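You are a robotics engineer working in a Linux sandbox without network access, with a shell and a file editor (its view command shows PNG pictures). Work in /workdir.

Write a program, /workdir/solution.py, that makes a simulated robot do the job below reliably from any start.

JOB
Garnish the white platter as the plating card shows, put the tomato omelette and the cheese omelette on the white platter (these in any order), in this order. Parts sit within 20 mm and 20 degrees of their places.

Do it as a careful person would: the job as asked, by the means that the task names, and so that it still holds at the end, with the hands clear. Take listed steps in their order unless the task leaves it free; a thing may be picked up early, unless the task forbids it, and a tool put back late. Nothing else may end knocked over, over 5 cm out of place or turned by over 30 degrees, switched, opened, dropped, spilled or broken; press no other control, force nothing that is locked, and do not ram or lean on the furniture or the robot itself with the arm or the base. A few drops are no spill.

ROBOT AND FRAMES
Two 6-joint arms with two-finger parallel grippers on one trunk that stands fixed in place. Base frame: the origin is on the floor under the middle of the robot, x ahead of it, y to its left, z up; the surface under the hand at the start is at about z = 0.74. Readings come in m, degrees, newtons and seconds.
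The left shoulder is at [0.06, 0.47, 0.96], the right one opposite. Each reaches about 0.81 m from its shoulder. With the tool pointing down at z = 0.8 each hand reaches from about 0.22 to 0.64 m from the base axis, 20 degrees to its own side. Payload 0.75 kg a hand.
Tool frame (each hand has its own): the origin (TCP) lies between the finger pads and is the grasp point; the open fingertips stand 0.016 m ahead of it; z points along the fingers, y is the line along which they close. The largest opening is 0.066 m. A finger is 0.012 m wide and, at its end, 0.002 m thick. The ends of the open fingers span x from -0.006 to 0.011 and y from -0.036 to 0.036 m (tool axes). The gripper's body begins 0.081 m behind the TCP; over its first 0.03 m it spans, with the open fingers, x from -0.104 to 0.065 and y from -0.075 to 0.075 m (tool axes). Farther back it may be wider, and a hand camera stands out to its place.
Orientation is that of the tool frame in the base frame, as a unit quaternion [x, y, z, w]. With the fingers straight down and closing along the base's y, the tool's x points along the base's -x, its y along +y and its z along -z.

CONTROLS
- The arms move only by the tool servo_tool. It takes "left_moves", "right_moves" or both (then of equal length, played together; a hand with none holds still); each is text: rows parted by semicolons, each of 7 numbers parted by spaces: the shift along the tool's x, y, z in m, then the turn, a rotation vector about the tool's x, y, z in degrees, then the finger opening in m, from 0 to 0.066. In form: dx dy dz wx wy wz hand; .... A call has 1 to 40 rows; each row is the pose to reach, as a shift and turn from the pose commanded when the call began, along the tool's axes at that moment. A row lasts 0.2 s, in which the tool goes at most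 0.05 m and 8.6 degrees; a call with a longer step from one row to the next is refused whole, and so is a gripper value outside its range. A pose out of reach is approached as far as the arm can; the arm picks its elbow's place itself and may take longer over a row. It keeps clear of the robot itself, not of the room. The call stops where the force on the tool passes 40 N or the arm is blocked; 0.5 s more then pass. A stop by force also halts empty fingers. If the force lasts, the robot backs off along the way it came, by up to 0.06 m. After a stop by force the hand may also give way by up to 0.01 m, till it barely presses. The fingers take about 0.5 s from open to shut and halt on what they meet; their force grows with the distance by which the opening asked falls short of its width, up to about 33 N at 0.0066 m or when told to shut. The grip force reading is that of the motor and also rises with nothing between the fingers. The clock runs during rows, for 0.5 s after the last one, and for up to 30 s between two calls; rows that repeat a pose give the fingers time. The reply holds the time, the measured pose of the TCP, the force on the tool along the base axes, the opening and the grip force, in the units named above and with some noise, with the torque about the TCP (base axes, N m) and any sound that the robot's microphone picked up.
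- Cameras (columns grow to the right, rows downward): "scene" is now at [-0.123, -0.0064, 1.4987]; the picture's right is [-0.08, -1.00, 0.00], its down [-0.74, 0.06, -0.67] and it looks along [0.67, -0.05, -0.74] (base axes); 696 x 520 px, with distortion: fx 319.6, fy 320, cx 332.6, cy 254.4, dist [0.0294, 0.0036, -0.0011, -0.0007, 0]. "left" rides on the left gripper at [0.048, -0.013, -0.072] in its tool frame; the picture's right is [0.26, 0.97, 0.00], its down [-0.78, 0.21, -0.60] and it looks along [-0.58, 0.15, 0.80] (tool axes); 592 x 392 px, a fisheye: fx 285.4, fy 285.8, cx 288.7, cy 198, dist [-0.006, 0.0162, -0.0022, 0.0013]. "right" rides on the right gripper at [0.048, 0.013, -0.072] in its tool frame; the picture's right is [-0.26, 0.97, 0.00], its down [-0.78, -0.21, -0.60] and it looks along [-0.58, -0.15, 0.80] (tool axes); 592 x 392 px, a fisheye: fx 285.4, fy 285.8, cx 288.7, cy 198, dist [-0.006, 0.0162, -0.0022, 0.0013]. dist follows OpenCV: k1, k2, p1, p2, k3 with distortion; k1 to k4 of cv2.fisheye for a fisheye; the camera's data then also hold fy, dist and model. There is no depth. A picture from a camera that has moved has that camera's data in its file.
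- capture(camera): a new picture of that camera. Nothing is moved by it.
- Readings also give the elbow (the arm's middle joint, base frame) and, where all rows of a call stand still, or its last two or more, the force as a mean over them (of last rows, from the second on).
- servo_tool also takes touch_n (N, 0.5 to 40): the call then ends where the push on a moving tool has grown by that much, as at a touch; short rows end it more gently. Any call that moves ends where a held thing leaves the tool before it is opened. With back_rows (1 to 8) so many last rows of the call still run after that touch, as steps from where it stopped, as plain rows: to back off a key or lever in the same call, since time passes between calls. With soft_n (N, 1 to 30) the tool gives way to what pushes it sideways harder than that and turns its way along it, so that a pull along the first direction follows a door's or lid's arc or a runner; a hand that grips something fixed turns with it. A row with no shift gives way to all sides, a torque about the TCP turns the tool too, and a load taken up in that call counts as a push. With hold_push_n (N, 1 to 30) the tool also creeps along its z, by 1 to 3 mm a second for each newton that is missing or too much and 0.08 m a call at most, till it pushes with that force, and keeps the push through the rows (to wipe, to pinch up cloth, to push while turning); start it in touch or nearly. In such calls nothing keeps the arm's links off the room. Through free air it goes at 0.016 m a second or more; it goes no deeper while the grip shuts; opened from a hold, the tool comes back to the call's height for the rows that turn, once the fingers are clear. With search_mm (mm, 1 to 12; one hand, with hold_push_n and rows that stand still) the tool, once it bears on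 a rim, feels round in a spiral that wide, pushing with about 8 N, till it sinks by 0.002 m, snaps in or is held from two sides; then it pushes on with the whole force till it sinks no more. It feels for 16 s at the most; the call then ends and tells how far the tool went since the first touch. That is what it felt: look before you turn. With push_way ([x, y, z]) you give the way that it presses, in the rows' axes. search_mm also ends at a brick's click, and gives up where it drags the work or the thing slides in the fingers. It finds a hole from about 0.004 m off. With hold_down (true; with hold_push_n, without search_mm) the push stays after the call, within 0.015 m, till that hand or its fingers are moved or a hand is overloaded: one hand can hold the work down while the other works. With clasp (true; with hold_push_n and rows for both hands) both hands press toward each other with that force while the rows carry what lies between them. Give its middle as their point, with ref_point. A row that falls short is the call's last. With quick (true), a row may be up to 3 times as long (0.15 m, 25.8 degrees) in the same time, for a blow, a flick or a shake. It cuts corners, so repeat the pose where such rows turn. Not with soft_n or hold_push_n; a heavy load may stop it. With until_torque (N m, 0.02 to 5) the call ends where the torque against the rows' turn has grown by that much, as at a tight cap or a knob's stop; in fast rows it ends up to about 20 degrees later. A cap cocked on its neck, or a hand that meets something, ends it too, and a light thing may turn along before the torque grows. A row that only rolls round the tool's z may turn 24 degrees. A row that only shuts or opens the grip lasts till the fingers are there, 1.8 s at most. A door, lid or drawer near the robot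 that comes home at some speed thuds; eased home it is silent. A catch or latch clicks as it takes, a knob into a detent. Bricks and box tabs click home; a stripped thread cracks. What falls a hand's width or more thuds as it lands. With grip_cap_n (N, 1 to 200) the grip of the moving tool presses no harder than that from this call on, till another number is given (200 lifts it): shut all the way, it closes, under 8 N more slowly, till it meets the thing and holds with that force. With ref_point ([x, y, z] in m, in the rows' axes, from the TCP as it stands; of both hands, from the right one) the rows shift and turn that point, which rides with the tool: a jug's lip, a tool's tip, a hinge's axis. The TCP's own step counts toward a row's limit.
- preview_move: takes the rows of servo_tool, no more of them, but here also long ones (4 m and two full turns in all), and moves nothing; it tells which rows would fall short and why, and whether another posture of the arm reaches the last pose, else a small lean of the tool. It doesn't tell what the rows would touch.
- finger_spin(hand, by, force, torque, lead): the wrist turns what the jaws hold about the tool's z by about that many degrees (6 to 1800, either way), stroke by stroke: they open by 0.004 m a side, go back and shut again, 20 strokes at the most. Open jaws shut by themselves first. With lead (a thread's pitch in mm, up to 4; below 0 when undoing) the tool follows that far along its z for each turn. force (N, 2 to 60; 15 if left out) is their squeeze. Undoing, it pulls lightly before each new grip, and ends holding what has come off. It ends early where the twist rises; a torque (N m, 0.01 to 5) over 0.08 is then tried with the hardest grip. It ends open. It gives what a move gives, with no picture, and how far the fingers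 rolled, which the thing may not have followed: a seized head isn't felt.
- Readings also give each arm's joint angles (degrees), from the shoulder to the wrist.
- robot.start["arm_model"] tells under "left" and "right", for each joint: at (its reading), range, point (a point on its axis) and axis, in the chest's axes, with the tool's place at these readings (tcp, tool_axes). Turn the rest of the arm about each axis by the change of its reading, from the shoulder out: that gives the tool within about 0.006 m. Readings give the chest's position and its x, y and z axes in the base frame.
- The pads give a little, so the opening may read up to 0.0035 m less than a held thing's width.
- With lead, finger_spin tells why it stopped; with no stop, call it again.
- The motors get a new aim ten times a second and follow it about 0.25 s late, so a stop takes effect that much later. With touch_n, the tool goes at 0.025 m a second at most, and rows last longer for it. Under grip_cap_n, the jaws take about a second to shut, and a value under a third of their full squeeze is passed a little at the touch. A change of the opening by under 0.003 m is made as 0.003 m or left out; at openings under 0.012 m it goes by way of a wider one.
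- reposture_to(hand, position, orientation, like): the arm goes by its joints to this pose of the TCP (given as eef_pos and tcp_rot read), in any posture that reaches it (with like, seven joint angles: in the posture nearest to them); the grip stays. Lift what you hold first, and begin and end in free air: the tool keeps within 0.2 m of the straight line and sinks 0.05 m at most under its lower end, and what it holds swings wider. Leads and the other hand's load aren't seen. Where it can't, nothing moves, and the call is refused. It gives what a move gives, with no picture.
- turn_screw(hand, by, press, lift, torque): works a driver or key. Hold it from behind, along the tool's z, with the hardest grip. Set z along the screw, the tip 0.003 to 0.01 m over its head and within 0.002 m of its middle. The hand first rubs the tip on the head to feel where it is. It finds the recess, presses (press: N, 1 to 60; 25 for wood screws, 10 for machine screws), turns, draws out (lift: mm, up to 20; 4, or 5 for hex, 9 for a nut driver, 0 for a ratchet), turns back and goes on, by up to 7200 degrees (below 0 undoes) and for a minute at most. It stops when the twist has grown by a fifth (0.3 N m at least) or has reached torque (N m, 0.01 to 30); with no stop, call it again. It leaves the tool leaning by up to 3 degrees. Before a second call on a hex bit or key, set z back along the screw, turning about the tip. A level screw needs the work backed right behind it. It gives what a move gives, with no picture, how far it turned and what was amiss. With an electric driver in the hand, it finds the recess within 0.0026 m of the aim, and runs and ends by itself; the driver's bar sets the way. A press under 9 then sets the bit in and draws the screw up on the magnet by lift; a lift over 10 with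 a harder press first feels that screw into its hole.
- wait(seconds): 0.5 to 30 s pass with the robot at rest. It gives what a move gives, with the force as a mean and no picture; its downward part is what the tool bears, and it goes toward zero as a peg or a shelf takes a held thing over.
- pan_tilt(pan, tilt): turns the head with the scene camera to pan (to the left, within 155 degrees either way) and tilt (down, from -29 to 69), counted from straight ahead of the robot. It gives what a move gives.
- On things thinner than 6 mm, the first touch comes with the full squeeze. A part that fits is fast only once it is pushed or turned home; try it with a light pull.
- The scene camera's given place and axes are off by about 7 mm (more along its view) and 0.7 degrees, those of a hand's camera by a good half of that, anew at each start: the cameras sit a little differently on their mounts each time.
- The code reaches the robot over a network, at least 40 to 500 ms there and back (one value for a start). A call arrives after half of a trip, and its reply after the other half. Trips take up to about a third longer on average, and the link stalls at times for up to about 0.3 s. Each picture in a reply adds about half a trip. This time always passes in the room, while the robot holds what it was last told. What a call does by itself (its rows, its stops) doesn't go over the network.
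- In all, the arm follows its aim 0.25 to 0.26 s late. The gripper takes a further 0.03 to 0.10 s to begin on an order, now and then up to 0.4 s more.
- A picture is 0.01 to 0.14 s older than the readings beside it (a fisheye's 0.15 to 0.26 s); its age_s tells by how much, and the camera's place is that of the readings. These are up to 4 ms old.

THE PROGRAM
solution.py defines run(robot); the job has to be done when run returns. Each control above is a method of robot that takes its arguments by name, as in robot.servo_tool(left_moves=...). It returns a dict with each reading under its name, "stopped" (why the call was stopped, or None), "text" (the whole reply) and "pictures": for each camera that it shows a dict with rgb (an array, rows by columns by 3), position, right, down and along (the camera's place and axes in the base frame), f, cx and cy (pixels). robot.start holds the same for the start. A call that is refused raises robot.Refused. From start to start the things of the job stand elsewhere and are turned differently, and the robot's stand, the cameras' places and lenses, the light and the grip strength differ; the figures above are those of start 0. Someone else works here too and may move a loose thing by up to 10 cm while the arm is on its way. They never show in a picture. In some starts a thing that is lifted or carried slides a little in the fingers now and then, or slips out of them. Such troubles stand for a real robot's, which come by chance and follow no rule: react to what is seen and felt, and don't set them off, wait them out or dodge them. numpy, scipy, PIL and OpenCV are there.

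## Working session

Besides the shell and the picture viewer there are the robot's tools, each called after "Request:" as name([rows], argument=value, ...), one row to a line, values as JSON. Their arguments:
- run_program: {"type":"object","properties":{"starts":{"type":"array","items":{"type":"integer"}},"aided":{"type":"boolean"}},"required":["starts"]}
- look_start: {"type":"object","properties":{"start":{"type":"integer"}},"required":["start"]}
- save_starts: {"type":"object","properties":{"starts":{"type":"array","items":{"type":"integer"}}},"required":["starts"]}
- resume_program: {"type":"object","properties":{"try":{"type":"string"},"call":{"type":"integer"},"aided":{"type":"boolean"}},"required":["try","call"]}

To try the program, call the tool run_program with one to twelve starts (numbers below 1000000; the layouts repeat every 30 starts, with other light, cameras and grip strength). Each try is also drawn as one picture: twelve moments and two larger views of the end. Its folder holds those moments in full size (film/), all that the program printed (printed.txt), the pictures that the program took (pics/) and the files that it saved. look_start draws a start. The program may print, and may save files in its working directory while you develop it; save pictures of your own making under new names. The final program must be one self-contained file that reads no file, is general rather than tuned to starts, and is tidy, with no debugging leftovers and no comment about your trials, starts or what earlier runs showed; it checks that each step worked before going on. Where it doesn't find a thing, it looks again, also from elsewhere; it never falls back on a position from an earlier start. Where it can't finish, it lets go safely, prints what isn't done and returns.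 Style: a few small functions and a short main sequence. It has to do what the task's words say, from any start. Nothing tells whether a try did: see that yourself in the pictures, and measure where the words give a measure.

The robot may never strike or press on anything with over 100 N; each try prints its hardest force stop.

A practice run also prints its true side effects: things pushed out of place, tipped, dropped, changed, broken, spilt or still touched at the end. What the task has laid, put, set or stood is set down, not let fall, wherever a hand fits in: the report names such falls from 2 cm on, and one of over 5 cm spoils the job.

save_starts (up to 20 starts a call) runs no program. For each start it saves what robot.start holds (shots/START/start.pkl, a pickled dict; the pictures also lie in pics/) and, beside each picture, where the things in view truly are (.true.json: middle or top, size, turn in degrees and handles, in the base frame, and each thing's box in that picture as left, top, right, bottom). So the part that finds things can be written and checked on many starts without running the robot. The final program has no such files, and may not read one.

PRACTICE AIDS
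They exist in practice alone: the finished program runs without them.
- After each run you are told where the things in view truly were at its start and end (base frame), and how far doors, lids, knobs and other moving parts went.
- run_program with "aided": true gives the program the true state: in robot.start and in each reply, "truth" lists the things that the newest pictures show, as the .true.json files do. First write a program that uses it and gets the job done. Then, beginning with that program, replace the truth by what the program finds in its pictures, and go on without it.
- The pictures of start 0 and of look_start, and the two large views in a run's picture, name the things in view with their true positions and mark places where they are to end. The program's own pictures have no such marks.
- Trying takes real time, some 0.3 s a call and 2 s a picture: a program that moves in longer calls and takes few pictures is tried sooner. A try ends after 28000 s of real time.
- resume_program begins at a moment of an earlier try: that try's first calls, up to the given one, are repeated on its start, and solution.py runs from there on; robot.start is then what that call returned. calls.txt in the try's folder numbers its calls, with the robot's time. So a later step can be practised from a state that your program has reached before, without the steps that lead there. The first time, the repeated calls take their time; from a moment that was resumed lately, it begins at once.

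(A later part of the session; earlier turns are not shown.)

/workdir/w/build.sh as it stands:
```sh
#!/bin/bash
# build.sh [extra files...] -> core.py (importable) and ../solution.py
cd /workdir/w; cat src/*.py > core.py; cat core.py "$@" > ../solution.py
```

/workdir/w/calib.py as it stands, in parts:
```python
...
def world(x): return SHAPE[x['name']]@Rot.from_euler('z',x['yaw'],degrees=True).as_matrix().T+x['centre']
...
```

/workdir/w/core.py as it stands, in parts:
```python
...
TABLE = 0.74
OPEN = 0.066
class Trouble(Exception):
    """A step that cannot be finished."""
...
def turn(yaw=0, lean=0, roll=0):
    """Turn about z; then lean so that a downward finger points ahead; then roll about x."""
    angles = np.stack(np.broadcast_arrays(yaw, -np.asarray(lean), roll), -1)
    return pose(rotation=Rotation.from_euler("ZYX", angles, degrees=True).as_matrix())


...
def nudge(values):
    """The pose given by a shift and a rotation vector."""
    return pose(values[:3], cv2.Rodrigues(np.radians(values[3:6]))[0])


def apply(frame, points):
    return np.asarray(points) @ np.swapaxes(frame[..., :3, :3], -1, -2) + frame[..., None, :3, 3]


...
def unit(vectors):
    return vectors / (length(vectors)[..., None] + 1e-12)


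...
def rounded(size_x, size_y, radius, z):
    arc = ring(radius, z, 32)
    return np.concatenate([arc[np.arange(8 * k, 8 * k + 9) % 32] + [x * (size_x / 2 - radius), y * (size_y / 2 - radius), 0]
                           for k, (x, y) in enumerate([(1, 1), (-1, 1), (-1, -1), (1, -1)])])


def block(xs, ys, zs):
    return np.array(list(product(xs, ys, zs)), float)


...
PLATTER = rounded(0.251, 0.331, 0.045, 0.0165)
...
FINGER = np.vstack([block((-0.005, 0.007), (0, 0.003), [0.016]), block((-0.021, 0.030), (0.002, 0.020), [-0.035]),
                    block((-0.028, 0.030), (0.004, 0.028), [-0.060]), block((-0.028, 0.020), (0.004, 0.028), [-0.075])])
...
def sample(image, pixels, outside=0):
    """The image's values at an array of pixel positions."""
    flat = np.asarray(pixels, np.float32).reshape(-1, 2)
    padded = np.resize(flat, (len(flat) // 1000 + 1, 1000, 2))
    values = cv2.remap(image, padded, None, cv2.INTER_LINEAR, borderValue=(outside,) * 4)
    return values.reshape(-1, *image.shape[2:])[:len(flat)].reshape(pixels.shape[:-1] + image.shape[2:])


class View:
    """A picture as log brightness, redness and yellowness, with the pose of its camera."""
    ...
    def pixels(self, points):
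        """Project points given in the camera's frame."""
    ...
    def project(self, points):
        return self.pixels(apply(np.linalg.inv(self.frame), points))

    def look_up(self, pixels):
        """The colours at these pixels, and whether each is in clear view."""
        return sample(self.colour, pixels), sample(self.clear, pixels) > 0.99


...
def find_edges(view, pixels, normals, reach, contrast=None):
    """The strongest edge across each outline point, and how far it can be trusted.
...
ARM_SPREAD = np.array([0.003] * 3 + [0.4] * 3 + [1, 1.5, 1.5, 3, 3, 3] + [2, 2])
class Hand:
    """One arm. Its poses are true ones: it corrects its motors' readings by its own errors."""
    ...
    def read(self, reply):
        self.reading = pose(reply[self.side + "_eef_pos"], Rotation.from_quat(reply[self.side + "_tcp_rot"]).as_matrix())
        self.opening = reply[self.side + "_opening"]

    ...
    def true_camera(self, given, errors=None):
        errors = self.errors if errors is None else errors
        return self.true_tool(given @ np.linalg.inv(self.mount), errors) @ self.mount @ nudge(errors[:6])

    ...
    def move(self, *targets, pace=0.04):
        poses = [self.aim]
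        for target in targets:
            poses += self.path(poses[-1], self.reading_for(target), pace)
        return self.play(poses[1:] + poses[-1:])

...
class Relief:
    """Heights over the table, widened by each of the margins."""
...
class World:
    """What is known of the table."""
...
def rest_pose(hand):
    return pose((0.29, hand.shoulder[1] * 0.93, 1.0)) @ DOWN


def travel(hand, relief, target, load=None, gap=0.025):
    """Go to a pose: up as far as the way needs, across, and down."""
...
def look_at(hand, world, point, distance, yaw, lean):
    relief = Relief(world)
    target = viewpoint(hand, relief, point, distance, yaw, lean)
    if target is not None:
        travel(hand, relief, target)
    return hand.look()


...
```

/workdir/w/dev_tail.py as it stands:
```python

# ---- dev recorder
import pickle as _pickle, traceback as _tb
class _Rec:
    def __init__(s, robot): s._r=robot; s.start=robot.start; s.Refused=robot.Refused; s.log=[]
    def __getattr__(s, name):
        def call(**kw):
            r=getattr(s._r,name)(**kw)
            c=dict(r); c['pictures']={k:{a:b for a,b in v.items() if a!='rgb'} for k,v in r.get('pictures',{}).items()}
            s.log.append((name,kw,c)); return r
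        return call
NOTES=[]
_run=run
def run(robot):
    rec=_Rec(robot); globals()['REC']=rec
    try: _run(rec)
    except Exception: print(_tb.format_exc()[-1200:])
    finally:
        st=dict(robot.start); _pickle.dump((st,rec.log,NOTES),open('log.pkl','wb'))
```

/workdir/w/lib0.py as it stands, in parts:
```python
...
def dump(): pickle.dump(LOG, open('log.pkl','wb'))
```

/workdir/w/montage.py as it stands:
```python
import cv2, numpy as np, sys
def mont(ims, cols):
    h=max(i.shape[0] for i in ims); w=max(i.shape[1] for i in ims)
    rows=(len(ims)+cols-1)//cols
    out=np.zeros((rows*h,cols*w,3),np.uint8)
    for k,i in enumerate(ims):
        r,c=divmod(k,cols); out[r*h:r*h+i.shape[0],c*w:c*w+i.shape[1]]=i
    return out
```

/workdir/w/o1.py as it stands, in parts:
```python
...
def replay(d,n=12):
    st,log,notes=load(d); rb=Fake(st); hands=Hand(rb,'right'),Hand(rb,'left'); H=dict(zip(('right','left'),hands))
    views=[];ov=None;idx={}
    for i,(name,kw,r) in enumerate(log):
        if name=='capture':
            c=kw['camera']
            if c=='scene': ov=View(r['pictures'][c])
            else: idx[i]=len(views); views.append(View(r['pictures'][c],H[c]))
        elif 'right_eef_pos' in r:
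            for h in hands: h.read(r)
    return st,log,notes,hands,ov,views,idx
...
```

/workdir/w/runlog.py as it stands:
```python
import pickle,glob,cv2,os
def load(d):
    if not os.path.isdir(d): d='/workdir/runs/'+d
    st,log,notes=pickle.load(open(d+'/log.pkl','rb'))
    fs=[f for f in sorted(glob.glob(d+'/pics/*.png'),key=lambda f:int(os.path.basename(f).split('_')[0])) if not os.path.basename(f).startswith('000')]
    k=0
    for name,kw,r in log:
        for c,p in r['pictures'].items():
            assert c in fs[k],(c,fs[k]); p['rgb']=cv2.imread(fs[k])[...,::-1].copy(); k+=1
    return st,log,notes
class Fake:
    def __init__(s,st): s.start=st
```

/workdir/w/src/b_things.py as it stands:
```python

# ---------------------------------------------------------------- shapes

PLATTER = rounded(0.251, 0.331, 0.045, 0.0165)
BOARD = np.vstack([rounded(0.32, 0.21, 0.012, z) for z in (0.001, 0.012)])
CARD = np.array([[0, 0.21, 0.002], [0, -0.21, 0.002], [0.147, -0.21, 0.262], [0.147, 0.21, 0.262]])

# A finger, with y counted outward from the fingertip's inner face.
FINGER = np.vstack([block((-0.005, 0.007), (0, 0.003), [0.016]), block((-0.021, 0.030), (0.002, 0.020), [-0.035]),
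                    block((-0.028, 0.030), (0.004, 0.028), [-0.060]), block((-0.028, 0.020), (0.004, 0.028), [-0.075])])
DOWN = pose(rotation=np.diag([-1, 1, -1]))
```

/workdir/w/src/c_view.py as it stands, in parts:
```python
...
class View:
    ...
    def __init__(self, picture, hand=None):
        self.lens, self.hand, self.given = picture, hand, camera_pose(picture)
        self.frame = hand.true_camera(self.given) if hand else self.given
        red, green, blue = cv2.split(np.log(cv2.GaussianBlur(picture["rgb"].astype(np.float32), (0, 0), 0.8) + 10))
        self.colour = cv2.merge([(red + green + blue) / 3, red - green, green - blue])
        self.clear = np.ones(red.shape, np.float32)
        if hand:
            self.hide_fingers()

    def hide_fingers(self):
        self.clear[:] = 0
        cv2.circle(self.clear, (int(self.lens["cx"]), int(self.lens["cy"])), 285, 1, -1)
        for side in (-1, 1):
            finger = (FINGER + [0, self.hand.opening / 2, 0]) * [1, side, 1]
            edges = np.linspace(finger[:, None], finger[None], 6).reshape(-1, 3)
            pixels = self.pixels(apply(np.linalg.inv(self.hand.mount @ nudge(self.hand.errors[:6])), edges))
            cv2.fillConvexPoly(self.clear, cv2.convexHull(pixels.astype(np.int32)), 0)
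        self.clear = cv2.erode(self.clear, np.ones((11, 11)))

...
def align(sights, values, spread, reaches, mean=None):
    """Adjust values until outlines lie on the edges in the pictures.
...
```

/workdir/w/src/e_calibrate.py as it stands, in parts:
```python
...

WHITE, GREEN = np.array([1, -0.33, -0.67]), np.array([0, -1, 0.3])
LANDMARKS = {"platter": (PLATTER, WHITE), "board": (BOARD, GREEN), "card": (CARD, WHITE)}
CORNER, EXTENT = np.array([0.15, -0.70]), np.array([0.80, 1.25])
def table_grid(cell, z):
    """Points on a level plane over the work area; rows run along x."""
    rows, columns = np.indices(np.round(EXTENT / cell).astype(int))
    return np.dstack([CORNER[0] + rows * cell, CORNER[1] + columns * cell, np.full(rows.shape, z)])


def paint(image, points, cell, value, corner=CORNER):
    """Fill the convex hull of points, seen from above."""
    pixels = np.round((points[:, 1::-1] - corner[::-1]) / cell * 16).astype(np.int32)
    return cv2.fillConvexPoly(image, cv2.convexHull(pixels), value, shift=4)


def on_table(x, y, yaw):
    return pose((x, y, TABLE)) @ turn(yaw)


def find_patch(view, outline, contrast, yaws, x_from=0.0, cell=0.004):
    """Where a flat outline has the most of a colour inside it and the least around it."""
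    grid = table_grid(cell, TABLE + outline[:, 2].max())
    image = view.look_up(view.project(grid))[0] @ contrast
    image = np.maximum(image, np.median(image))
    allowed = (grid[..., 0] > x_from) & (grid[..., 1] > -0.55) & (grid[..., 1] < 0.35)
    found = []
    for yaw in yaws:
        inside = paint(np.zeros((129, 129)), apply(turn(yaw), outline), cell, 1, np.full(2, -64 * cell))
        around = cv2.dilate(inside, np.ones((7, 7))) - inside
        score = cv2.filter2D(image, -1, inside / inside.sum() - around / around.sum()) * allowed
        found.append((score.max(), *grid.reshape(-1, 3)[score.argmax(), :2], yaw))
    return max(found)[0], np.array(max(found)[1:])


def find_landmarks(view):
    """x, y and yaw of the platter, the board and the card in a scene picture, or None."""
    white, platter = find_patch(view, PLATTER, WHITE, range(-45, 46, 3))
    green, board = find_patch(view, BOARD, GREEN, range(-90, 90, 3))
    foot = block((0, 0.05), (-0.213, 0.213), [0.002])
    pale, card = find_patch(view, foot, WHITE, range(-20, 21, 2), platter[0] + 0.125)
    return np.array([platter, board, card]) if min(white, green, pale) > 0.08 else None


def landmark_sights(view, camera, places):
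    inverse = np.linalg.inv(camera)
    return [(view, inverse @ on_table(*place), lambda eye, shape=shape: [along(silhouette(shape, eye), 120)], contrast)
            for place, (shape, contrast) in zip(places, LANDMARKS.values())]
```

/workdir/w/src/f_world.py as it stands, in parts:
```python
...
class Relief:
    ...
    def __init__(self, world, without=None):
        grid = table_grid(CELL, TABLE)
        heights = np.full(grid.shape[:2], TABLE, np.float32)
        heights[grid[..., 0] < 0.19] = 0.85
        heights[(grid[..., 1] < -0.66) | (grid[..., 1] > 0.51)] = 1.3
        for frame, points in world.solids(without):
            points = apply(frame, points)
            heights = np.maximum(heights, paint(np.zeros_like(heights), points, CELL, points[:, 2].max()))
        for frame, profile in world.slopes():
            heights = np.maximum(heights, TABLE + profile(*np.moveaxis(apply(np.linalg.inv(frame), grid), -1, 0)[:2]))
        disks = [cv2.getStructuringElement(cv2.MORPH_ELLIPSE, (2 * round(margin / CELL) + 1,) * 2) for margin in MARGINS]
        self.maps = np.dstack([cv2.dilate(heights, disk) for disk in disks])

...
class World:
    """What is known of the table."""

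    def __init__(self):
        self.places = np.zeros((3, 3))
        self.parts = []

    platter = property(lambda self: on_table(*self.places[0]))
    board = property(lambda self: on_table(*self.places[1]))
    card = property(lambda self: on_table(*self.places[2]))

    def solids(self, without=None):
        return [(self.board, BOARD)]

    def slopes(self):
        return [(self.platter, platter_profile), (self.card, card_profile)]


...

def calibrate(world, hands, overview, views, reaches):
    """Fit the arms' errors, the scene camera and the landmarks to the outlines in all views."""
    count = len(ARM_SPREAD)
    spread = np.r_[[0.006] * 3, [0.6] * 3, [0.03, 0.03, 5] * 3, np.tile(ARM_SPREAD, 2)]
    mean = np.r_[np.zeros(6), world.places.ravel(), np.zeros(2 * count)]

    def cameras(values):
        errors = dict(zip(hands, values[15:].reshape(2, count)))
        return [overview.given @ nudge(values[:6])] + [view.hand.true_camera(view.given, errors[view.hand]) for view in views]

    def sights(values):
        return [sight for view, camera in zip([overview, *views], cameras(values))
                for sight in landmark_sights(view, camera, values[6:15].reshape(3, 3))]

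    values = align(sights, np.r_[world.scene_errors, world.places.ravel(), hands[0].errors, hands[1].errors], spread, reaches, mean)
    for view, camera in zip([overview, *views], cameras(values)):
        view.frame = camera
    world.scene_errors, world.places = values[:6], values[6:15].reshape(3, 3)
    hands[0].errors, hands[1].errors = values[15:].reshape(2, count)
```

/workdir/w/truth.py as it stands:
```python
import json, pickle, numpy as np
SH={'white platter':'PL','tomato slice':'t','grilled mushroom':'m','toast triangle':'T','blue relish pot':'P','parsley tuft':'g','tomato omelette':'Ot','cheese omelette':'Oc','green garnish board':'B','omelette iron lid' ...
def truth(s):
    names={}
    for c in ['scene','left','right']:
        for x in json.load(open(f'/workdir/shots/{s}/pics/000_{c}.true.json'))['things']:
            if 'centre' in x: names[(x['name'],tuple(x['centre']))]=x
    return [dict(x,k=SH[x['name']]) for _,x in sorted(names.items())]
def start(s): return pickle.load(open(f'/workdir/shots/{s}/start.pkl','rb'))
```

```bash
cd /workdir/w; cat > o2.py <<'EOF'
from o1 import *
from truth import *
ims=[]
for s,side in ((3,'right'),(5,'left')):
    st=start(s); h=Hand(Fake(st),side); v=View(st['pictures'][side],h)
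    im=(255*(v.lens['rgb'][...,::-1]/255.)**.6).astype(np.uint8); im=cv2.resize(im,None,fx=2.5,fy=2.5,interpolation=cv2.INTER_CUBIC)
    for sd in (-1,1):
        f=(FINGER+[0,h.opening/2,0])*[1,sd,1]
        for k,p in enumerate(v.pixels(apply(np.linalg.inv(h.mount),f))):
            q=tuple(((p+.5)*2.5).astype(int)); cv2.circle(im,q,3,(0,0,255),-1); cv2.putText(im,str(k),q,0,.5,(255,255,0))
    ims.append(im[200:])
    print(h.mount.round(4),h.opening)
cv2.imwrite('m0.png',mont(ims,1))
EOF
python3 o2.py
```

```text
[[-0.2563 -0.7756 -0.5768  0.048 ]
 [ 0.9666 -0.2074 -0.1506  0.0129]
 [-0.0028 -0.5961  0.8029 -0.0709]
 [ 0.      0.      0.      1.    ]] 0.066
[[ 2.572e-01 -7.768e-01 -5.748e-01  4.850e-02]
 [ 9.663e-01  2.065e-01  1.534e-01 -1.410e-02]
 [-4.000e-04 -5.949e-01  8.038e-01 -7.290e-02]
 [ 0.000e+00  0.000e+00  0.000e+00  1.000e+00]] 0.066
```

View /workdir/w/m0.png

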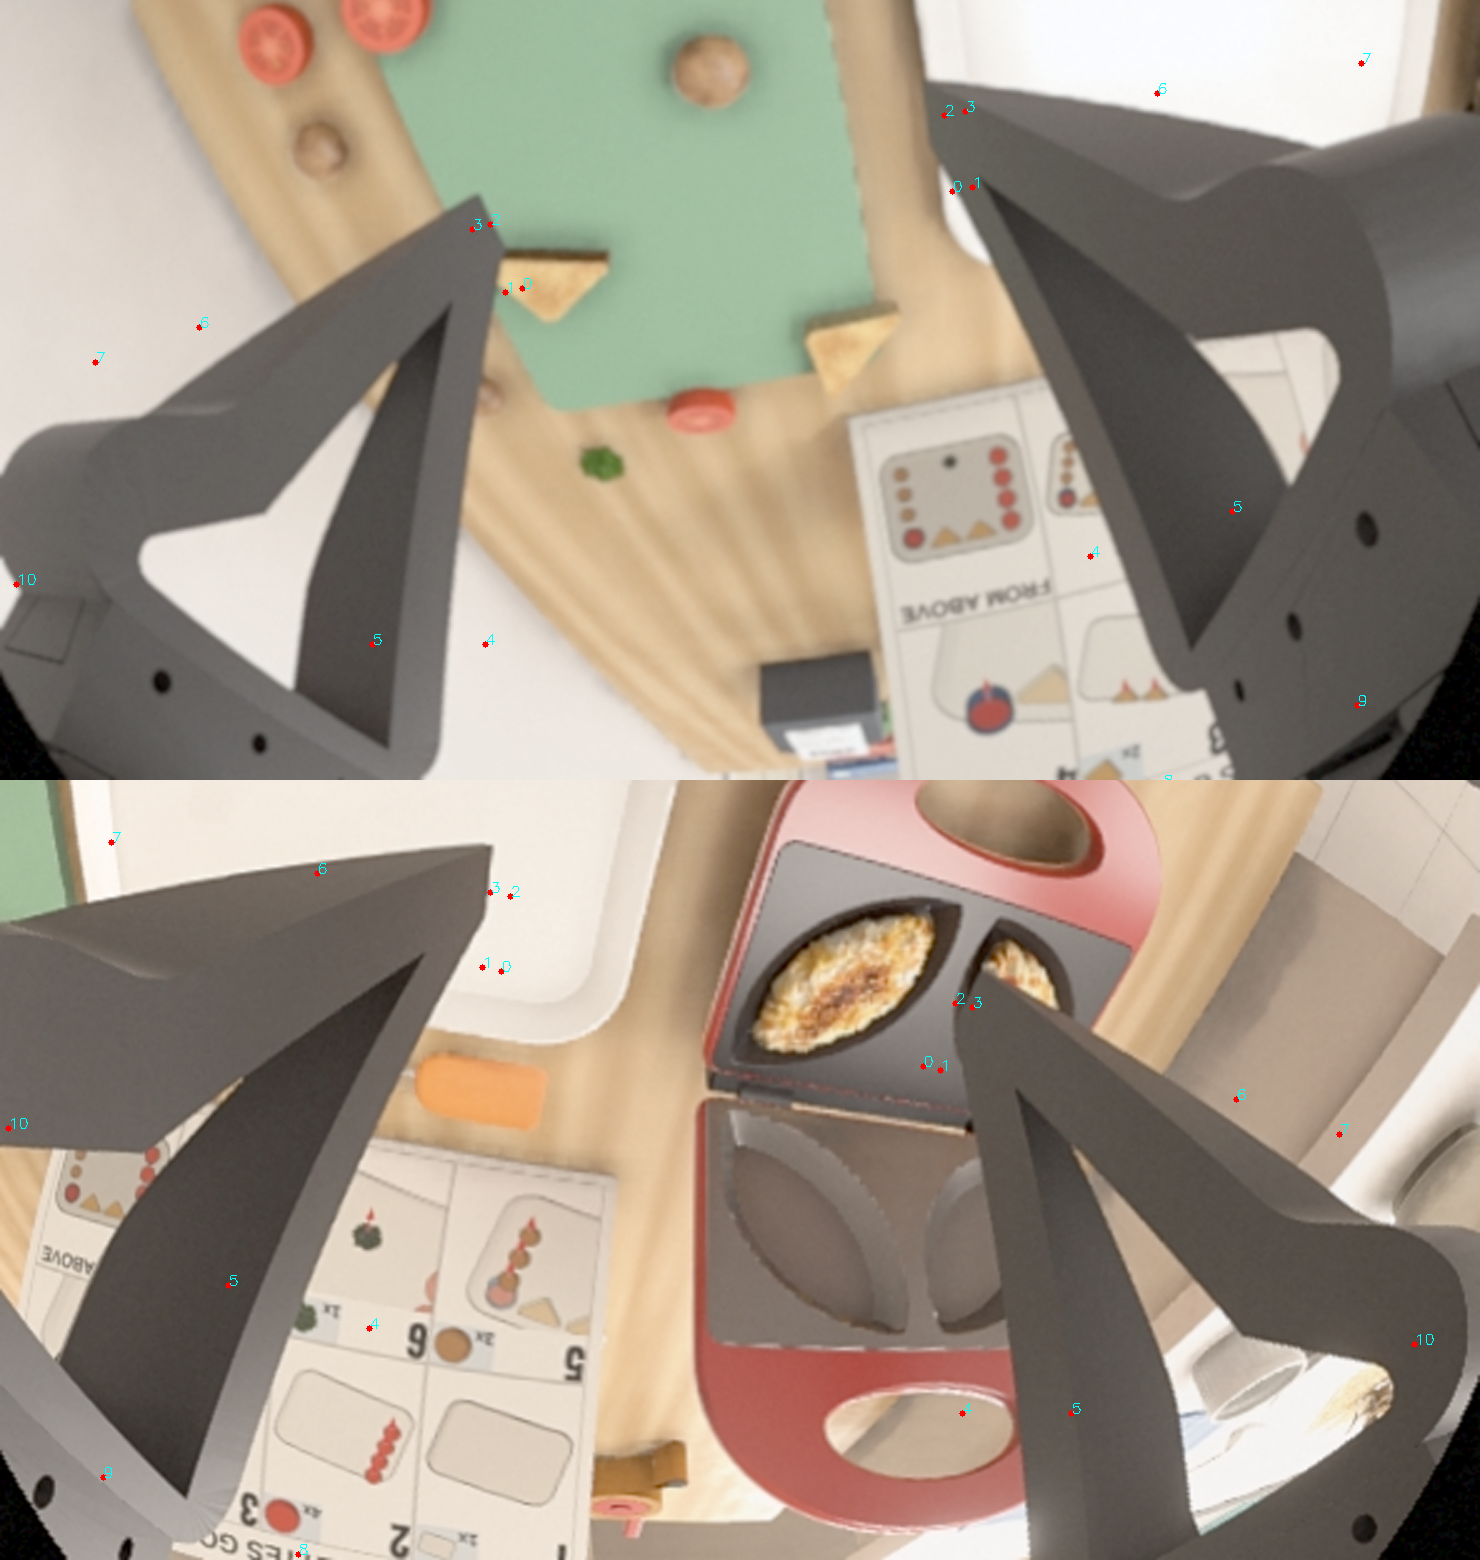

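```bash
cd /workdir/w; cat > o3.py <<'EOF'
from o1 import *
from truth import *
from scipy.optimize import least_squares
# A inner base, B tip far, C tip near, D tip outer, E outer base
def poly(p):
    return np.array([[p[0],p[1],-.035],[p[2],0,p[8]],[p[3],0,.016],[p[3],p[4],.016],[p[5],p[6],-.02]])+[0,.033+p[7],0]
def pts(p):
    P=poly(p); out=[]
    for (a,b),t in zip(zip(P,P[1:]),(np.linspace(.1,.93,14),np.linspace(.2,.8,5),[],np.linspace(.08,.9,12))):
        for u in t: out.append((a+(b-a)*u,b-a))
    o=np.array(out); return np.concatenate([o,o*[1,-1,1]])
p=np.array([-.019,.004,-.005,.007,.002,.019,.018,0,.016])
V=[]
for s in range(40):
    st=start(s)
    for side in('right','left'):
        h=Hand(Fake(st),side); v=View(st['pictures'][side]); v.m=h.mount; v.e=np.zeros(6); V.append(v)
def pr(v,e,p):
    q=pts(p); F=np.linalg.inv(v.m@nudge(e)); u=v.pixels(apply(F,q[:,0])); t=unit(v.pixels(apply(F,q[:,0]+.01*q[:,1]))-u)
    n=np.c_[t[:,1],-t[:,0]]; n[len(n)//2:]*=-1; return u,n
u,n=pr(V[0],np.zeros(6),p); sg=np.sign(n[0]@(u[len(u)//2]-u[0])); 
sp=np.array([.003]*3+[.3]*3)
for v in V:
    best=[]
    for e in block(*[np.arange(-.009,.0091,.0015)]*2,[-.006,-.003,0,.003,.006]):
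        u,n=pr(v,np.r_[e,0,0,0],p); n*=sg; best.append((np.minimum(sample(v.colour,u+4*n)[:,0]-sample(v.colour,u-4*n)[:,0],.6).mean(),*e))
    v.e[:3]=max(best)[1:]
for reach in (10,6,4,3,2,2):
    H=np.eye(len(p))*1e-3; g=np.zeros(len(p)); keep=[];res=[]
    for v in V:
        u,n=pr(v,v.e,p); n*=sg; ed,tr=find_edges(v,u,n,reach,np.array([-.3,0,0]))
        f=lambda e,p:((pr(v,e,p)[0]-ed)*n).sum(1); r=f(v.e,p); w=tr/(1+(r/(reach/3))**2)/.5**2
        Je=np.stack([(f(v.e+1e-3*d,p)-r)/1e-3 for d in np.diag(sp)],1); Jp=np.stack([(f(v.e,p+d*1e-6)-r)/1e-3 for d in np.eye(len(p))],1)
        A=np.linalg.inv(Je.T*w@Je+np.eye(6)); B=Je.T*w@Jp; b=Je.T*w@r+v.e/sp
        H+=Jp.T*w@Jp-B.T@A@B; g+=Jp.T*w@r-B.T@A@b; keep.append((A,B,b)); res.append(np.median(abs(r)))
    H[7,7]+=1e6; H[8,8]+=1e6
    dp=-np.linalg.solve(H,g); p=p+dp*1e-3
    for v,(A,B,b) in zip(V,keep): v.e=v.e-A@(b+B@dp)*sp
    print(reach,(p*1000).round(2),np.median(res).round(2),np.max(res).round(2))
E=np.array([v.e for v in V]); print(E.mean(0).round(4),E.std(0).round(4)); print(E[0::2].mean(0).round(4),E[1::2].mean(0).round(4))
print(np.array([v.m[:3,3] for v in V[::2]]).std(0), np.array([(v.m@nudge(v.e))[:3,3] for v in V[::2]]).std(0),np.array([(v.m@nudge(v.e))[:3,3] for v in V[::2]]).mean(0),np.array([(v.m@nudge(v.e))[:3,3] for v in V[1::2]]).mean(0))
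ims=[]
for v in V[6],V[11],V[20],V[31]:
    im=(255*(v.lens['rgb'][...,::-1]/255.)**.6).astype(np.uint8); im=cv2.resize(im,None,fx=1.5,fy=1.5,interpolation=cv2.INTER_CUBIC)
    for q in pr(v,v.e,p)[0]: cv2.circle(im,tuple(((q+.5)*1.5).astype(int)),1,(0,0,255),-1)
    ims.append(im[120:])
cv2.imwrite('m0.png',mont(ims,2))
import pickle; pickle.dump([v.e for v in V],open('mounts.pkl','wb'))
EOF
python3 o3.py
```

```text
10 [-18.75   4.38  -2.05   8.52   1.88  17.42  11.11  -0.    16.  ] 2.46 4.01
6 [-18.37   4.34  -1.56   8.67   0.85  16.6   14.12  -0.    16.  ] 1.05 2.74
4 [-18.67   4.55  -1.4    8.62   1.07  16.2   15.66  -0.    16.  ] 0.16 1.0
3 [-18.74   4.61  -1.32   8.69   1.03  16.12  16.08  -0.    16.  ] 0.14 1.0
2 [-18.79   4.65  -1.26   8.72   1.07  16.07  16.35  -0.    16.  ] 0.12 0.72
2 [-18.74   4.64  -1.23   8.77   1.07  16.1   16.38  -0.    16.  ] 0.12 0.52
[ 0.0003  0.0008 -0.0007 -0.0184  0.0165  0.0909] [0.0023 0.0027 0.0046 0.1622 0.1601 0.285 ]
[-0.0006  0.0011 -0.0014 -0.0161  0.0127  0.0354] [ 0.0013  0.0006 -0.     -0.0207  0.0204  0.1463]
[0.00022916 0.00023204 0.00027052] [0.00343774 0.00197489 0.00387609] [ 0.04840021  0.012238   -0.07237807] [ 0.04797361 -0.01159047 -0.07324397]
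```

```bash
cd /workdir/w; cat > o4.py <<'EOF'
from o1 import *
ims=[]
for d in('007_start121','007_start104'):
    st,log,notes,hands,ov,views,idx=replay(d)
    ims.append(cv2.resize(ov.lens['rgb'][100:340,130:560,::-1],None,fx=2,fy=2,interpolation=cv2.INTER_CUBIC))
cv2.imwrite('m0.png',mont(ims,2))
EOF
python3 o4.py
```

```text
(no output)
```

View /workdir/w/m0.png

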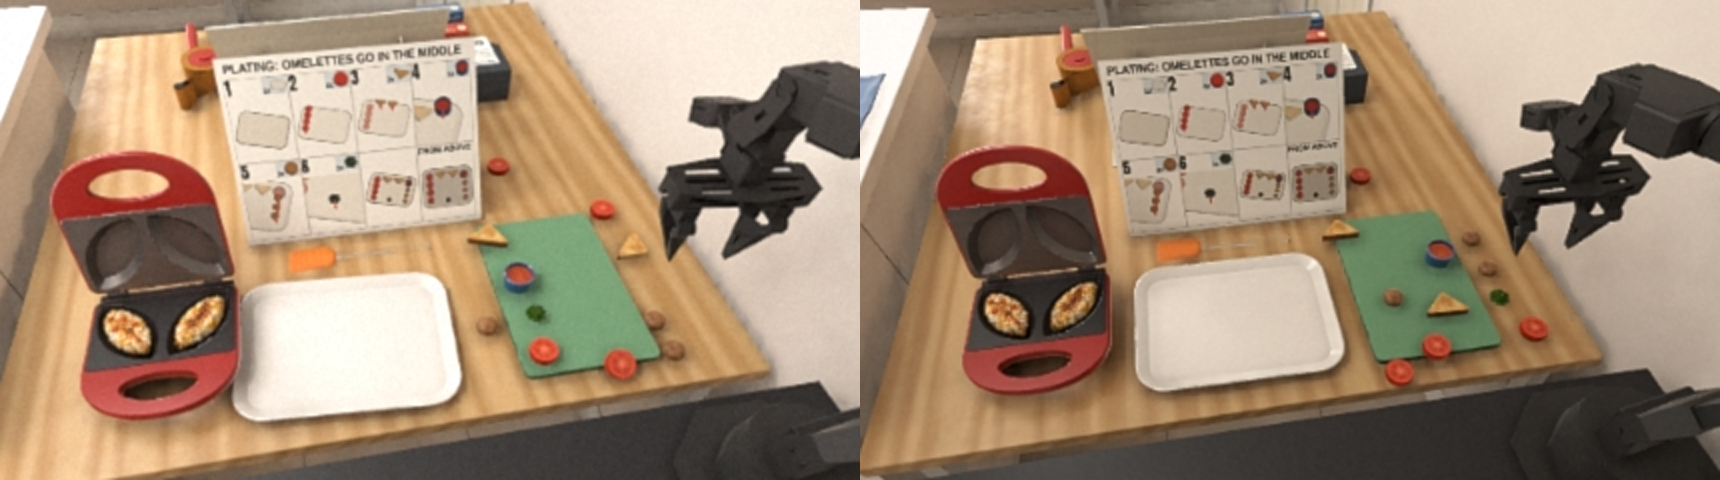

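```bash
cd /workdir/w; python3 - <<'EOF'
import re
def sub(f,a,b):
    s=open(f).read(); assert a in s,(f,a); open(f,'w').write(s.replace(a,b))
s=open('src/b_things.py').read()
i=s.index('# A finger'); j=s.index('DOWN =')
s=s[:i]+'''PLATE = rounded(0.135, 0.205, 0.008, 0.052)

# Cross sections of a finger, with y counted outward from the fingertip's inner face.
FINGER = np.vstack([block((-0.0012, 0.0088), (0, 0.0011), [0.016]), block((-0.0187, 0.0192), (0.0046, 0.0228), [-0.035]),
                    block((-0.026, 0.026), (0.006, 0.036), [-0.050]), block((-0.026, 0.026), (0.006, 0.036), [-0.075])])
'''+s[j:]
s=s.replace("0.262]])\n\nPLATE","0.262]])\nPLATE")
open('src/b_things.py','w').write(s)
sub('src/c_view.py','''        self.frame = hand.true_camera(self.given) if hand else self.given
''','''        self.frame, self.opening = self.given, hand and hand.opening
''')
sub('src/c_view.py','''            self.hide_fingers()

    def hide_fingers(self):
        self.clear[:] = 0
''','''            self.follow_hand()

    def follow_hand(self):
        """Place the camera by what is known of its arm, and mask the fingers."""
        self.frame = self.hand.true_camera(self.given)
        self.clear[:] = 0
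''')
sub('src/c_view.py','self.hand.opening / 2','self.opening / 2')
sub('src/c_view.py','np.ones((11, 11))','np.ones((7, 7))')
sub('src/f_world.py','heights[(grid[..., 1] < -0.66) | (grid[..., 1] > 0.51)] = 1.3','heights[grid[..., 1] > 0.5] = 1.0\n        heights[grid[..., 1] < -0.66] = 1.3')
sub('src/f_world.py','np.zeros((3, 3))','np.zeros((4, 3))')
sub('src/f_world.py','''on_table(*self.places[2]))
''','''on_table(*self.places[2]))
    iron = property(lambda self: on_table(*self.places[3]))
''')
sub('src/f_world.py','return [(self.board, BOARD)]','return [(self.board, BOARD), (self.iron, block((-0.16, 0.08), (-0.115, 0.115), [0.065])), (self.iron, block((0.065, 0.17), (-0.115, 0.115), [0.29]))]')
s=open('src/f_world.py').read(); i=s.index('def calibrate(')
s=s[:i]+'''def finger_sights(view, camera):
    """The edges of the open fingers, which show how a camera sits on its hand."""
    corners = FINGER[[4, 0, 2]].tolist() + [FINGER[3] + 0.7 * (FINGER[7] - FINGER[3])]
    edge = np.vstack([np.linspace(a, b, count + 2)[1:-1] for a, b, count in zip(corners, corners[1:], (40, 12, 30))])
    edge = edge + [0, OPEN / 2, 0]
    return [(view, np.linalg.inv(camera), lambda eye: [edge, (edge * [1, -1, 1])[::-1]], np.array([-0.3, 0, 0]))]


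def calibrate(world, hands, overview, views, reaches):
    """Fit the arms' errors, the scene camera and the landmarks to the outlines in all views."""
    spread = np.r_[[0.006] * 3, [0.6] * 3, [0.03, 0.03, 5] * 4, ARM_SPREAD, ARM_SPREAD]
    mean = np.r_[np.zeros(6), world.places.ravel(), 0 * ARM_SPREAD, 0 * ARM_SPREAD]

    def sights(values):
        errors = dict(zip(hands, values[18:].reshape(2, -1)))
        cameras = [overview.given @ nudge(values[:6])] + [view.hand.true_camera(view.given, errors[view.hand]) for view in views]
        found = [landmark_sights(view, camera, values[6:18].reshape(4, 3)) for view, camera in zip([overview, *views], cameras)]
        return sum(found + [finger_sights(hand.fingers, hand.mount @ nudge(errors[hand][:6])) for hand in hands], [])

    values = align(sights, np.r_[world.scene_errors, world.places.ravel(), hands[0].errors, hands[1].errors], spread, reaches, mean)
    world.scene_errors, world.places = values[:6], values[6:18].reshape(4, 3)
    hands[0].errors, hands[1].errors = values[18:].reshape(2, -1)
    overview.frame = overview.given @ nudge(world.scene_errors)
    for view in views:
        view.follow_hand()
'''
open('src/f_world.py','w').write(s)
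sub('src/e_calibrate.py','"card": (CARD, WHITE)}','"card": (CARD, WHITE), "iron": (PLATE, GREY)}')
sub('src/e_calibrate.py','WHITE, GREEN = np.array([1, -0.33, -0.67]), np.array([0, -1, 0.3])','WHITE, GREEN, GREY = np.array([[1, -0.33, -0.67], [0, -1, 0.3], [-0.2, -0.8, -0.2]])')
sub('src/e_calibrate.py','''    return np.array([platter, board, card]) if min(white, green, pale) > 0.08 else None''','''    grey, iron = find_patch(view, PLATE, GREY - 0.3 * WHITE, range(-20, 21, 4), 0.33)
    print(white,green,pale,grey)
    return np.array([platter, board, card, iron]) if min(white, green, pale, grey) > 0.08 else None''')
EOF
./build.sh; cat > o4.py <<'EOF'
from o1 import *
from truth import *
for d in('007_start121','007_start104'):
    st,log,notes,hands,ov,views,idx=replay(d); print(find_landmarks(ov))
for s in range(0,30,2):
    r=find_landmarks(View(start(s)['pictures']['scene'])); print(s,None if r is None else r[3])
EOF
python3 o4.py
```

```text
0.6188504548212963 0.32788419606502833 0.2426752853694232 0.24832112706226903
[[ 0.398 -0.016 -3.   ]
 [ 0.446 -0.372  0.   ]
 [ 0.638 -0.084  0.   ]
 [ 0.45   0.248  0.   ]]
0.6609234259058935 0.32302749910018796 0.23851428075014475 0.2470441883539977
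[[ 0.434 -0.06  -3.   ]
 [ 0.466 -0.372  0.   ]
 [ 0.662 -0.108  0.   ]
 [ 0.478  0.244  0.   ]]
0.6978477842971998 0.27719468670436453 0.20650962997239689 0.2818653647022084
0 [ 0.706  0.036 -8.   ]
0.6888321797582897 0.292531480273304 0.2563945378192691 0.29519146861450096
2 [0.77  0.096 4.   ]
0.6269978893791177 0.2590106534193484 0.26122203159523094 0.3105785455511277
4 [ 0.83  0.18 -4.  ]
0.6970742841534906 0.3214710373079079 0.21156084230588673 0.3076005869178122
6 [ 0.674  0.012 -8.   ]
0.7047882686422011 0.2832863124209242 0.3017754287603343 0.31809775556960906
8 [ 0.722 -0.004  0.   ]
0.7408919916729545 0.2952371182641253 0.2546306355464388 0.3390924627669719
10 [ 0.69  0.02 -4.  ]
0.5658160169890006 0.27806876040795575 0.18304293917697956 0.21359626040438634
12 [0.614 0.028 0.   ]
0.6885424450120902 0.31868470498984464 0.26356982923258987 0.3065042307207315
14 [0.734 0.172 4.   ]
0.6761466840054625 0.29505831221536166 0.2719435388606244 0.3085397151075366
16 [0.698 0.096 0.   ]
0.6705945105637207 0.2518067408907604 0.27683173353448365 0.28578376502922753
18 [ 0.738 -0.032  0.   ]
0.6861741234416352 0.2768709710413547 0.17915693779262837 0.23585926946333555
20 [0.642 0.04  8.   ]
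0.6882154168267847 0.3284776594746023 0.2532202167033711 0.36708061681552123
22 [ 0.782  0.068 -4.   ]
0.6962114227345695 0.2651747925497584 0.21007212710838222 0.2700142476578842
24 [  0.71   0.08 -12.  ]
0.6907151775141095 0.26687975403936287 0.25694687637829305 0.35004956997527886
26 [0.75 0.08 0.  ]
0.6150344665286815 0.27755067535849764 0.19379182757444646 0.22618197755413733
28 [ 0.51  -0.024 20.   ]
```

```bash
cd /workdir/w; python3 - <<'EOF'
def sub(f,a,b):
    s=open(f).read(); assert a in s,(f,a); open(f,'w').write(s.replace(a,b))
s=open('src/e_calibrate.py').read(); i=s.index('def find_patch'); j=s.index('def landmark_sights')
s=s[:i]+'''def find_pattern(view, patches, yaws, x_from=0.0, cell=0.004):
    """Where flat outlines each have the most of their colour inside and the least around: x, y and yaw."""
    scores = []
    for outline, contrast in patches:
        grid = table_grid(cell, TABLE + outline[:, 2].max())
        image = view.look_up(view.project(grid))[0] @ contrast
        image = np.maximum(image, np.median(image))
        insides = [paint(np.zeros((129, 129)), apply(turn(yaw), outline), cell, 1, np.full(2, -64 * cell)) for yaw in yaws]
        arounds = [cv2.dilate(inside, np.ones((7, 7))) - inside for inside in insides]
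        scores.append([cv2.filter2D(image, -1, a / a.sum() - b / b.sum()) for a, b in zip(insides, arounds)])
    score = np.min(scores, 0) * ((grid[..., 0] > x_from) & (grid[..., 1] > -0.55) & (grid[..., 1] < 0.4))
    if score.max() < 0.08:
        raise Trouble("the platter, the board, the card or the iron is not to be seen")
    turned, row, column = np.unravel_index(score.argmax(), score.shape)
    print(round(score.max(),2),end=' ')
    return [*grid[row, column, :2], yaws[turned]]


def find_landmarks(view):
    platter = find_pattern(view, [(PLATTER, WHITE)], range(-45, 46, 3))
    board = find_pattern(view, [(BOARD, GREEN)], range(-90, 90, 3))
    card = find_pattern(view, [(block((0, 0.05), (-0.213, 0.213), [0.002]), WHITE)], range(-20, 21, 2), platter[0] + 0.125)
    iron = find_pattern(view, [(PLATE, GREY), (block((-0.15, -0.07), (-0.09, 0.09), [0.05]), RED)], range(-20, 21, 4))
    return np.array([platter, board, card, iron])


'''+s[j:]
s=s.replace('WHITE, GREEN, GREY = np.array([[1, -0.33, -0.67], [0, -1, 0.3], [-0.2, -0.8, -0.2]])','WHITE, GREEN, GREY, RED = np.array([[1, -0.33, -0.67], [0, -1, 0.3], [-0.4, -0.7, 0], [0, 1, 0]])')
open('src/e_calibrate.py','w').write(s)
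EOF
./build.sh; cat > o4.py <<'EOF'
from o1 import *
from truth import *
for d in('007_start121','007_start104'):
    st,log,notes,hands,ov,views,idx=replay(d); print(find_landmarks(ov)[3])
for s in range(0,30,2):
    r=find_landmarks(View(start(s)['pictures']['scene'])); print(s,None if r is None else r[3].round(3))
EOF
python3 o4.py
```

```text
0.62 0.33 0.24 0.2 [0.45  0.248 0.   ]
0.66 0.32 0.24 0.2 [0.478 0.244 0.   ]
0.7 0.28 0.21 0.16 0 [ 0.542  0.24  -4.   ]
0.69 0.29 0.26 0.2 2 [ 0.942  0.38  12.   ]
0.63 0.26 0.26 0.2 4 [0.466 0.256 0.   ]
0.7 0.32 0.21 0.17 6 [0.458 0.256 0.   ]
0.7 0.28 0.3 0.17 8 [0.466 0.252 0.   ]
0.74 0.3 0.25 0.16 10 [0.45 0.24 0.  ]
0.57 0.28 0.18 0.12 12 [ 0.478 -0.344 16.   ]
0.69 0.32 0.26 0.2 14 [0.458 0.26  0.   ]
0.68 0.3 0.27 0.17 16 [0.45  0.248 0.   ]
0.67 0.25 0.28 0.14 18 [ 0.15  -0.508  4.   ]
0.69 0.28 0.18 0.16 20 [ 0.15  -0.496  0.   ]
0.69 0.33 0.25 0.2 22 [0.458 0.244 0.   ]
0.7 0.27 0.21 0.18 24 [0.566 0.256 0.   ]
0.69 0.27 0.26 0.19 26 [0.838 0.304 8.   ]
0.62 0.28 0.19 0.19 28 [ 0.15 -0.46 -8.  ]
```

```bash
cd /workdir/w; python3 - <<'EOF'
def sub(f,a,b):
    s=open(f).read(); assert a in s,(f,a); open(f,'w').write(s.replace(a,b))
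f='src/e_calibrate.py'
sub(f,'x_from=0.0, cell','low=(0.25, -0.55), cell')
sub(f,'((grid[..., 0] > x_from) & (grid[..., 1] > -0.55) & (grid[..., 1] < 0.4))','((grid[..., :2] > low) & (grid[..., :2] < np.add(low, (0.5, 0.9)).clip(max=(0.9, 0.36)))).all(-1)')
sub(f,'platter[0] + 0.125)','(platter[0] + 0.125, -0.55))')
sub(f,'range(-20, 21, 4))','range(-20, 21, 4), (0.25, 0))')
sub(f,"    print(round(score.max(),2),end=' ')\n","")
EOF
cat > e5.py <<'EOF'
def run(robot):
    right, left = hands = Hand(robot,'right'), Hand(robot,'left')
    for h in hands: h.move(rest_pose(h))
    robot.pan_tilt(pan=-10,tilt=52)
    ov=View(robot.capture(camera='scene')['pictures']['scene'])
    world=World(); world.places=find_landmarks(ov); world.scene_errors=np.zeros(6)
    T={}
    for x in robot.start['truth']:
        if 'centre' in x: T[(x['name'],tuple(x['centre']))]=x
    P,B,I=world.platter,world.board,world.iron
    views=[]
    for h,stations in [(left,[(I,(-.03,0),.19,0,0),(I,(0,0),.16,-60,10),(P,(0,.03),.2,-30,15),(P,(-.02,.03),.17,-95,10),(P,(.02,.06),.12,-55,35),(P,(0,.12),.15,25,0)]),
        (right,[(P,(.02,.03),.13,55,35),(P,(0,-.06),.19,15,-10),(B,(.13,.17),.17,35,15),(B,(.25,-.02),.17,5,20),(B,(.13,-.02),.2,0,5),(B,(0,-.05),.19,75,0),(B,(.02,0),.2,0,0),(B,(0,.03),.19,-70,0),(B,(-.11,0),.2,0,-5)])]:
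        for f,pt,d,yaw,lean in stations:
            views.append(look_at(h,world,apply(f,[[*pt,0]])[0],d,yaw,lean))
        h.fingers=View(dict(views[-1].lens,rgb=np.max([v.lens['rgb'] for v in views if v.hand is h],0)))
        if h is left: travel(h,Relief(world),rest_pose(h))
    calibrate(world,hands,ov,views,(40,30,20,14,10,6,4,3))
    print(np.round(right.errors[6:],1),np.round(left.errors[6:],1))
    for x in T.values():
        if x['name'].split()[-1] in('slice','mushroom','triangle','pot','tuft'):
            c=np.array(x['centre']); az=np.degrees(np.arctan2(c[1]+.47,c[0]-.06))
            for dy,d in ((-30,.085),(30,.055)):
                look_at(right,world,c,d,az+dy,10); NOTES.append((len(REC.log)-1,x))
    travel(right,Relief(world),rest_pose(right))
    for x in T.values():
        if 'omelette' in x['name'] and 'lid' not in x['name']:
            for yaw,d in ((0,.1),(28 if 'tom' in x['name'] else -32,.055)):
                look_at(left,world,np.array(x['centre']),d,yaw,10); NOTES.append((len(REC.log)-1,x))
EOF
./build.sh e5.py dev_tail.py
```

```text
(no output)
```

Request:
run_program(starts=[34,54], aided=true)

```text
start 34: the program ran to its end; ended at 164 s after 88 calls; force stops 0; side effects: none; picture: runs/008_start34/film.png
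truly, at the start (base frame, m): white platter middle [0.398, -0.075, 0.748], turned -91.0 degrees; tomato slice middle [0.445, -0.355, 0.758], turned -118.0 degrees; tomato slice middle [0.377, -0.551, 0.746], turned 141.0 degrees; tomato slice middle [0.326, -0.365, 0.758], turned -83.0 degrees; tomato slice middle [0.471, -0.541, 0.746], turned -138.0 degrees; grilled mushroom middle [0.524, -0.429, 0.762], turned 105.0 degrees; grilled mushroom middle [0.374, -0.293, 0.762], turned 25.0 degrees; grilled mushroom middle [0.594, -0.234, 0.75], turned -101.0 degrees; toast triangle middle [0.513, -0.3, 0.759], turned 98.0 degrees; toast triangle middle [0.566, -0.148, 0.759], turned -96.0 degrees; blue relish pot middle [0.644, -0.476, 0.753], turned -13.0 degrees; parsley tuft middle [0.666, -0.396, 0.751], turned -87.0 degrees; tomato omelette middle [0.455, 0.296, 0.787]; white platter top [0.398, -0.075, 0.746], turned -91.0 degrees; cheese omelette middle [0.455, 0.193, 0.788]; omelette iron lid middle [0.559, 0.245, 0.876], turned to 104.0 degrees (shut 0.0, open 104.0)
truly, at the end (base frame, m): white platter middle [0.398, -0.075, 0.748], turned -91.0 degrees; tomato slice middle [0.445, -0.355, 0.758], turned -118.0 degrees; tomato slice middle [0.377, -0.551, 0.746], turned 141.0 degrees; tomato slice middle [0.326, -0.365, 0.758], turned -83.0 degrees; tomato slice middle [0.471, -0.541, 0.746], turned -138.0 degrees; grilled mushroom middle [0.524, -0.429, 0.762], turned 105.0 degrees; grilled mushroom middle [0.374, -0.293, 0.762], turned 25.0 degrees; grilled mushroom middle [0.594, -0.234, 0.75], turned -101.0 degrees; toast triangle middle [0.513, -0.3, 0.759], turned 98.0 degrees; toast triangle middle [0.566, -0.148, 0.759], turned -96.0 degrees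; blue relish pot middle [0.644, -0.476, 0.753], turned -13.0 degrees; parsley tuft middle [0.666, -0.396, 0.751], turned -87.0 degrees; tomato omelette middle [0.455, 0.296, 0.787]; white platter top [0.398, -0.075, 0.746], turned -91.0 degrees; cheese omelette middle [0.455, 0.193, 0.788]; omelette iron lid middle [0.559, 0.245, 0.876], turned to 104.0 degrees (shut 0.0, open 104.0)
truly, parts that move: omelette iron lid turns from 0 (shut) to 104 (open) degrees: 104 at the start, 104 to 104 on the way, 104 at the end
[ 0.7 -0.2  0.   1.8 -3.1 -3.3  0.8 -1.8] [ 1.6 -0.6  0.6 -1.4  2.9  0.9  1.7  0.1]

start 54: the program ran to its end; ended at 162 s after 88 calls; force stops 0; side effects: none; picture: runs/008_start54/film.png
truly, at the start (base frame, m): white platter middle [0.502, -0.06, 0.748], turned -86.0 degrees; tomato slice middle [0.527, -0.303, 0.758], turned 65.0 degrees; tomato slice middle [0.473, -0.445, 0.758], turned 129.0 degrees; tomato slice middle [0.401, -0.445, 0.758], turned 13.0 degrees; tomato slice middle [0.619, -0.297, 0.758], turned 38.0 degrees; grilled mushroom middle [0.426, -0.241, 0.753], turned -1.0 degrees; grilled mushroom middle [0.421, -0.531, 0.75], turned 160.0 degrees; grilled mushroom middle [0.409, -0.333, 0.762], turned 55.0 degrees; toast triangle middle [0.497, -0.53, 0.747], turned 111.0 degrees; toast triangle middle [0.623, -0.376, 0.759], turned 171.0 degrees; blue relish pot middle [0.658, -0.51, 0.753], turned 96.0 degrees; parsley tuft middle [0.741, -0.457, 0.751], turned -166.0 degrees; tomato omelette middle [0.555, 0.297, 0.787]; white platter top [0.502, -0.06, 0.746], turned -86.0 degrees; cheese omelette middle [0.555, 0.193, 0.788]; green garnish board middle [0.555, -0.375, 0.746], turned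 -90.0 degrees
truly, at the end (base frame, m): white platter middle [0.502, -0.06, 0.748], turned -86.0 degrees; tomato slice middle [0.527, -0.303, 0.758], turned 65.0 degrees; tomato slice middle [0.473, -0.445, 0.758], turned 129.0 degrees; tomato slice middle [0.401, -0.445, 0.758], turned 13.0 degrees; tomato slice middle [0.619, -0.297, 0.758], turned 38.0 degrees; grilled mushroom middle [0.426, -0.241, 0.753], turned -1.0 degrees; grilled mushroom middle [0.421, -0.531, 0.75], turned 160.0 degrees; grilled mushroom middle [0.409, -0.333, 0.762], turned 55.0 degrees; toast triangle middle [0.497, -0.53, 0.747], turned 111.0 degrees; toast triangle middle [0.623, -0.376, 0.759], turned 171.0 degrees; blue relish pot middle [0.658, -0.51, 0.753], turned 96.0 degrees; parsley tuft middle [0.741, -0.457, 0.751], turned -166.0 degrees; tomato omelette middle [0.555, 0.297, 0.787]; white platter top [0.502, -0.06, 0.746], turned -86.0 degrees; cheese omelette middle [0.555, 0.193, 0.788]; omelette iron lid middle [0.659, 0.245, 0.876], turned to 104.0 degrees (shut 0.0, open 104.0)
truly, parts that move: omelette iron lid turns from 0 (shut) to 104 (open) degrees: 104 at the start, 104 to 104 on the way, 104 at the end
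[ 1.3  0.2 -0.6 -3.8  0.5  3.3 -0.3 -0.6] [-2.3  0.  -0.   5.7 -1.6 -0.2  0.6  0. ]
```

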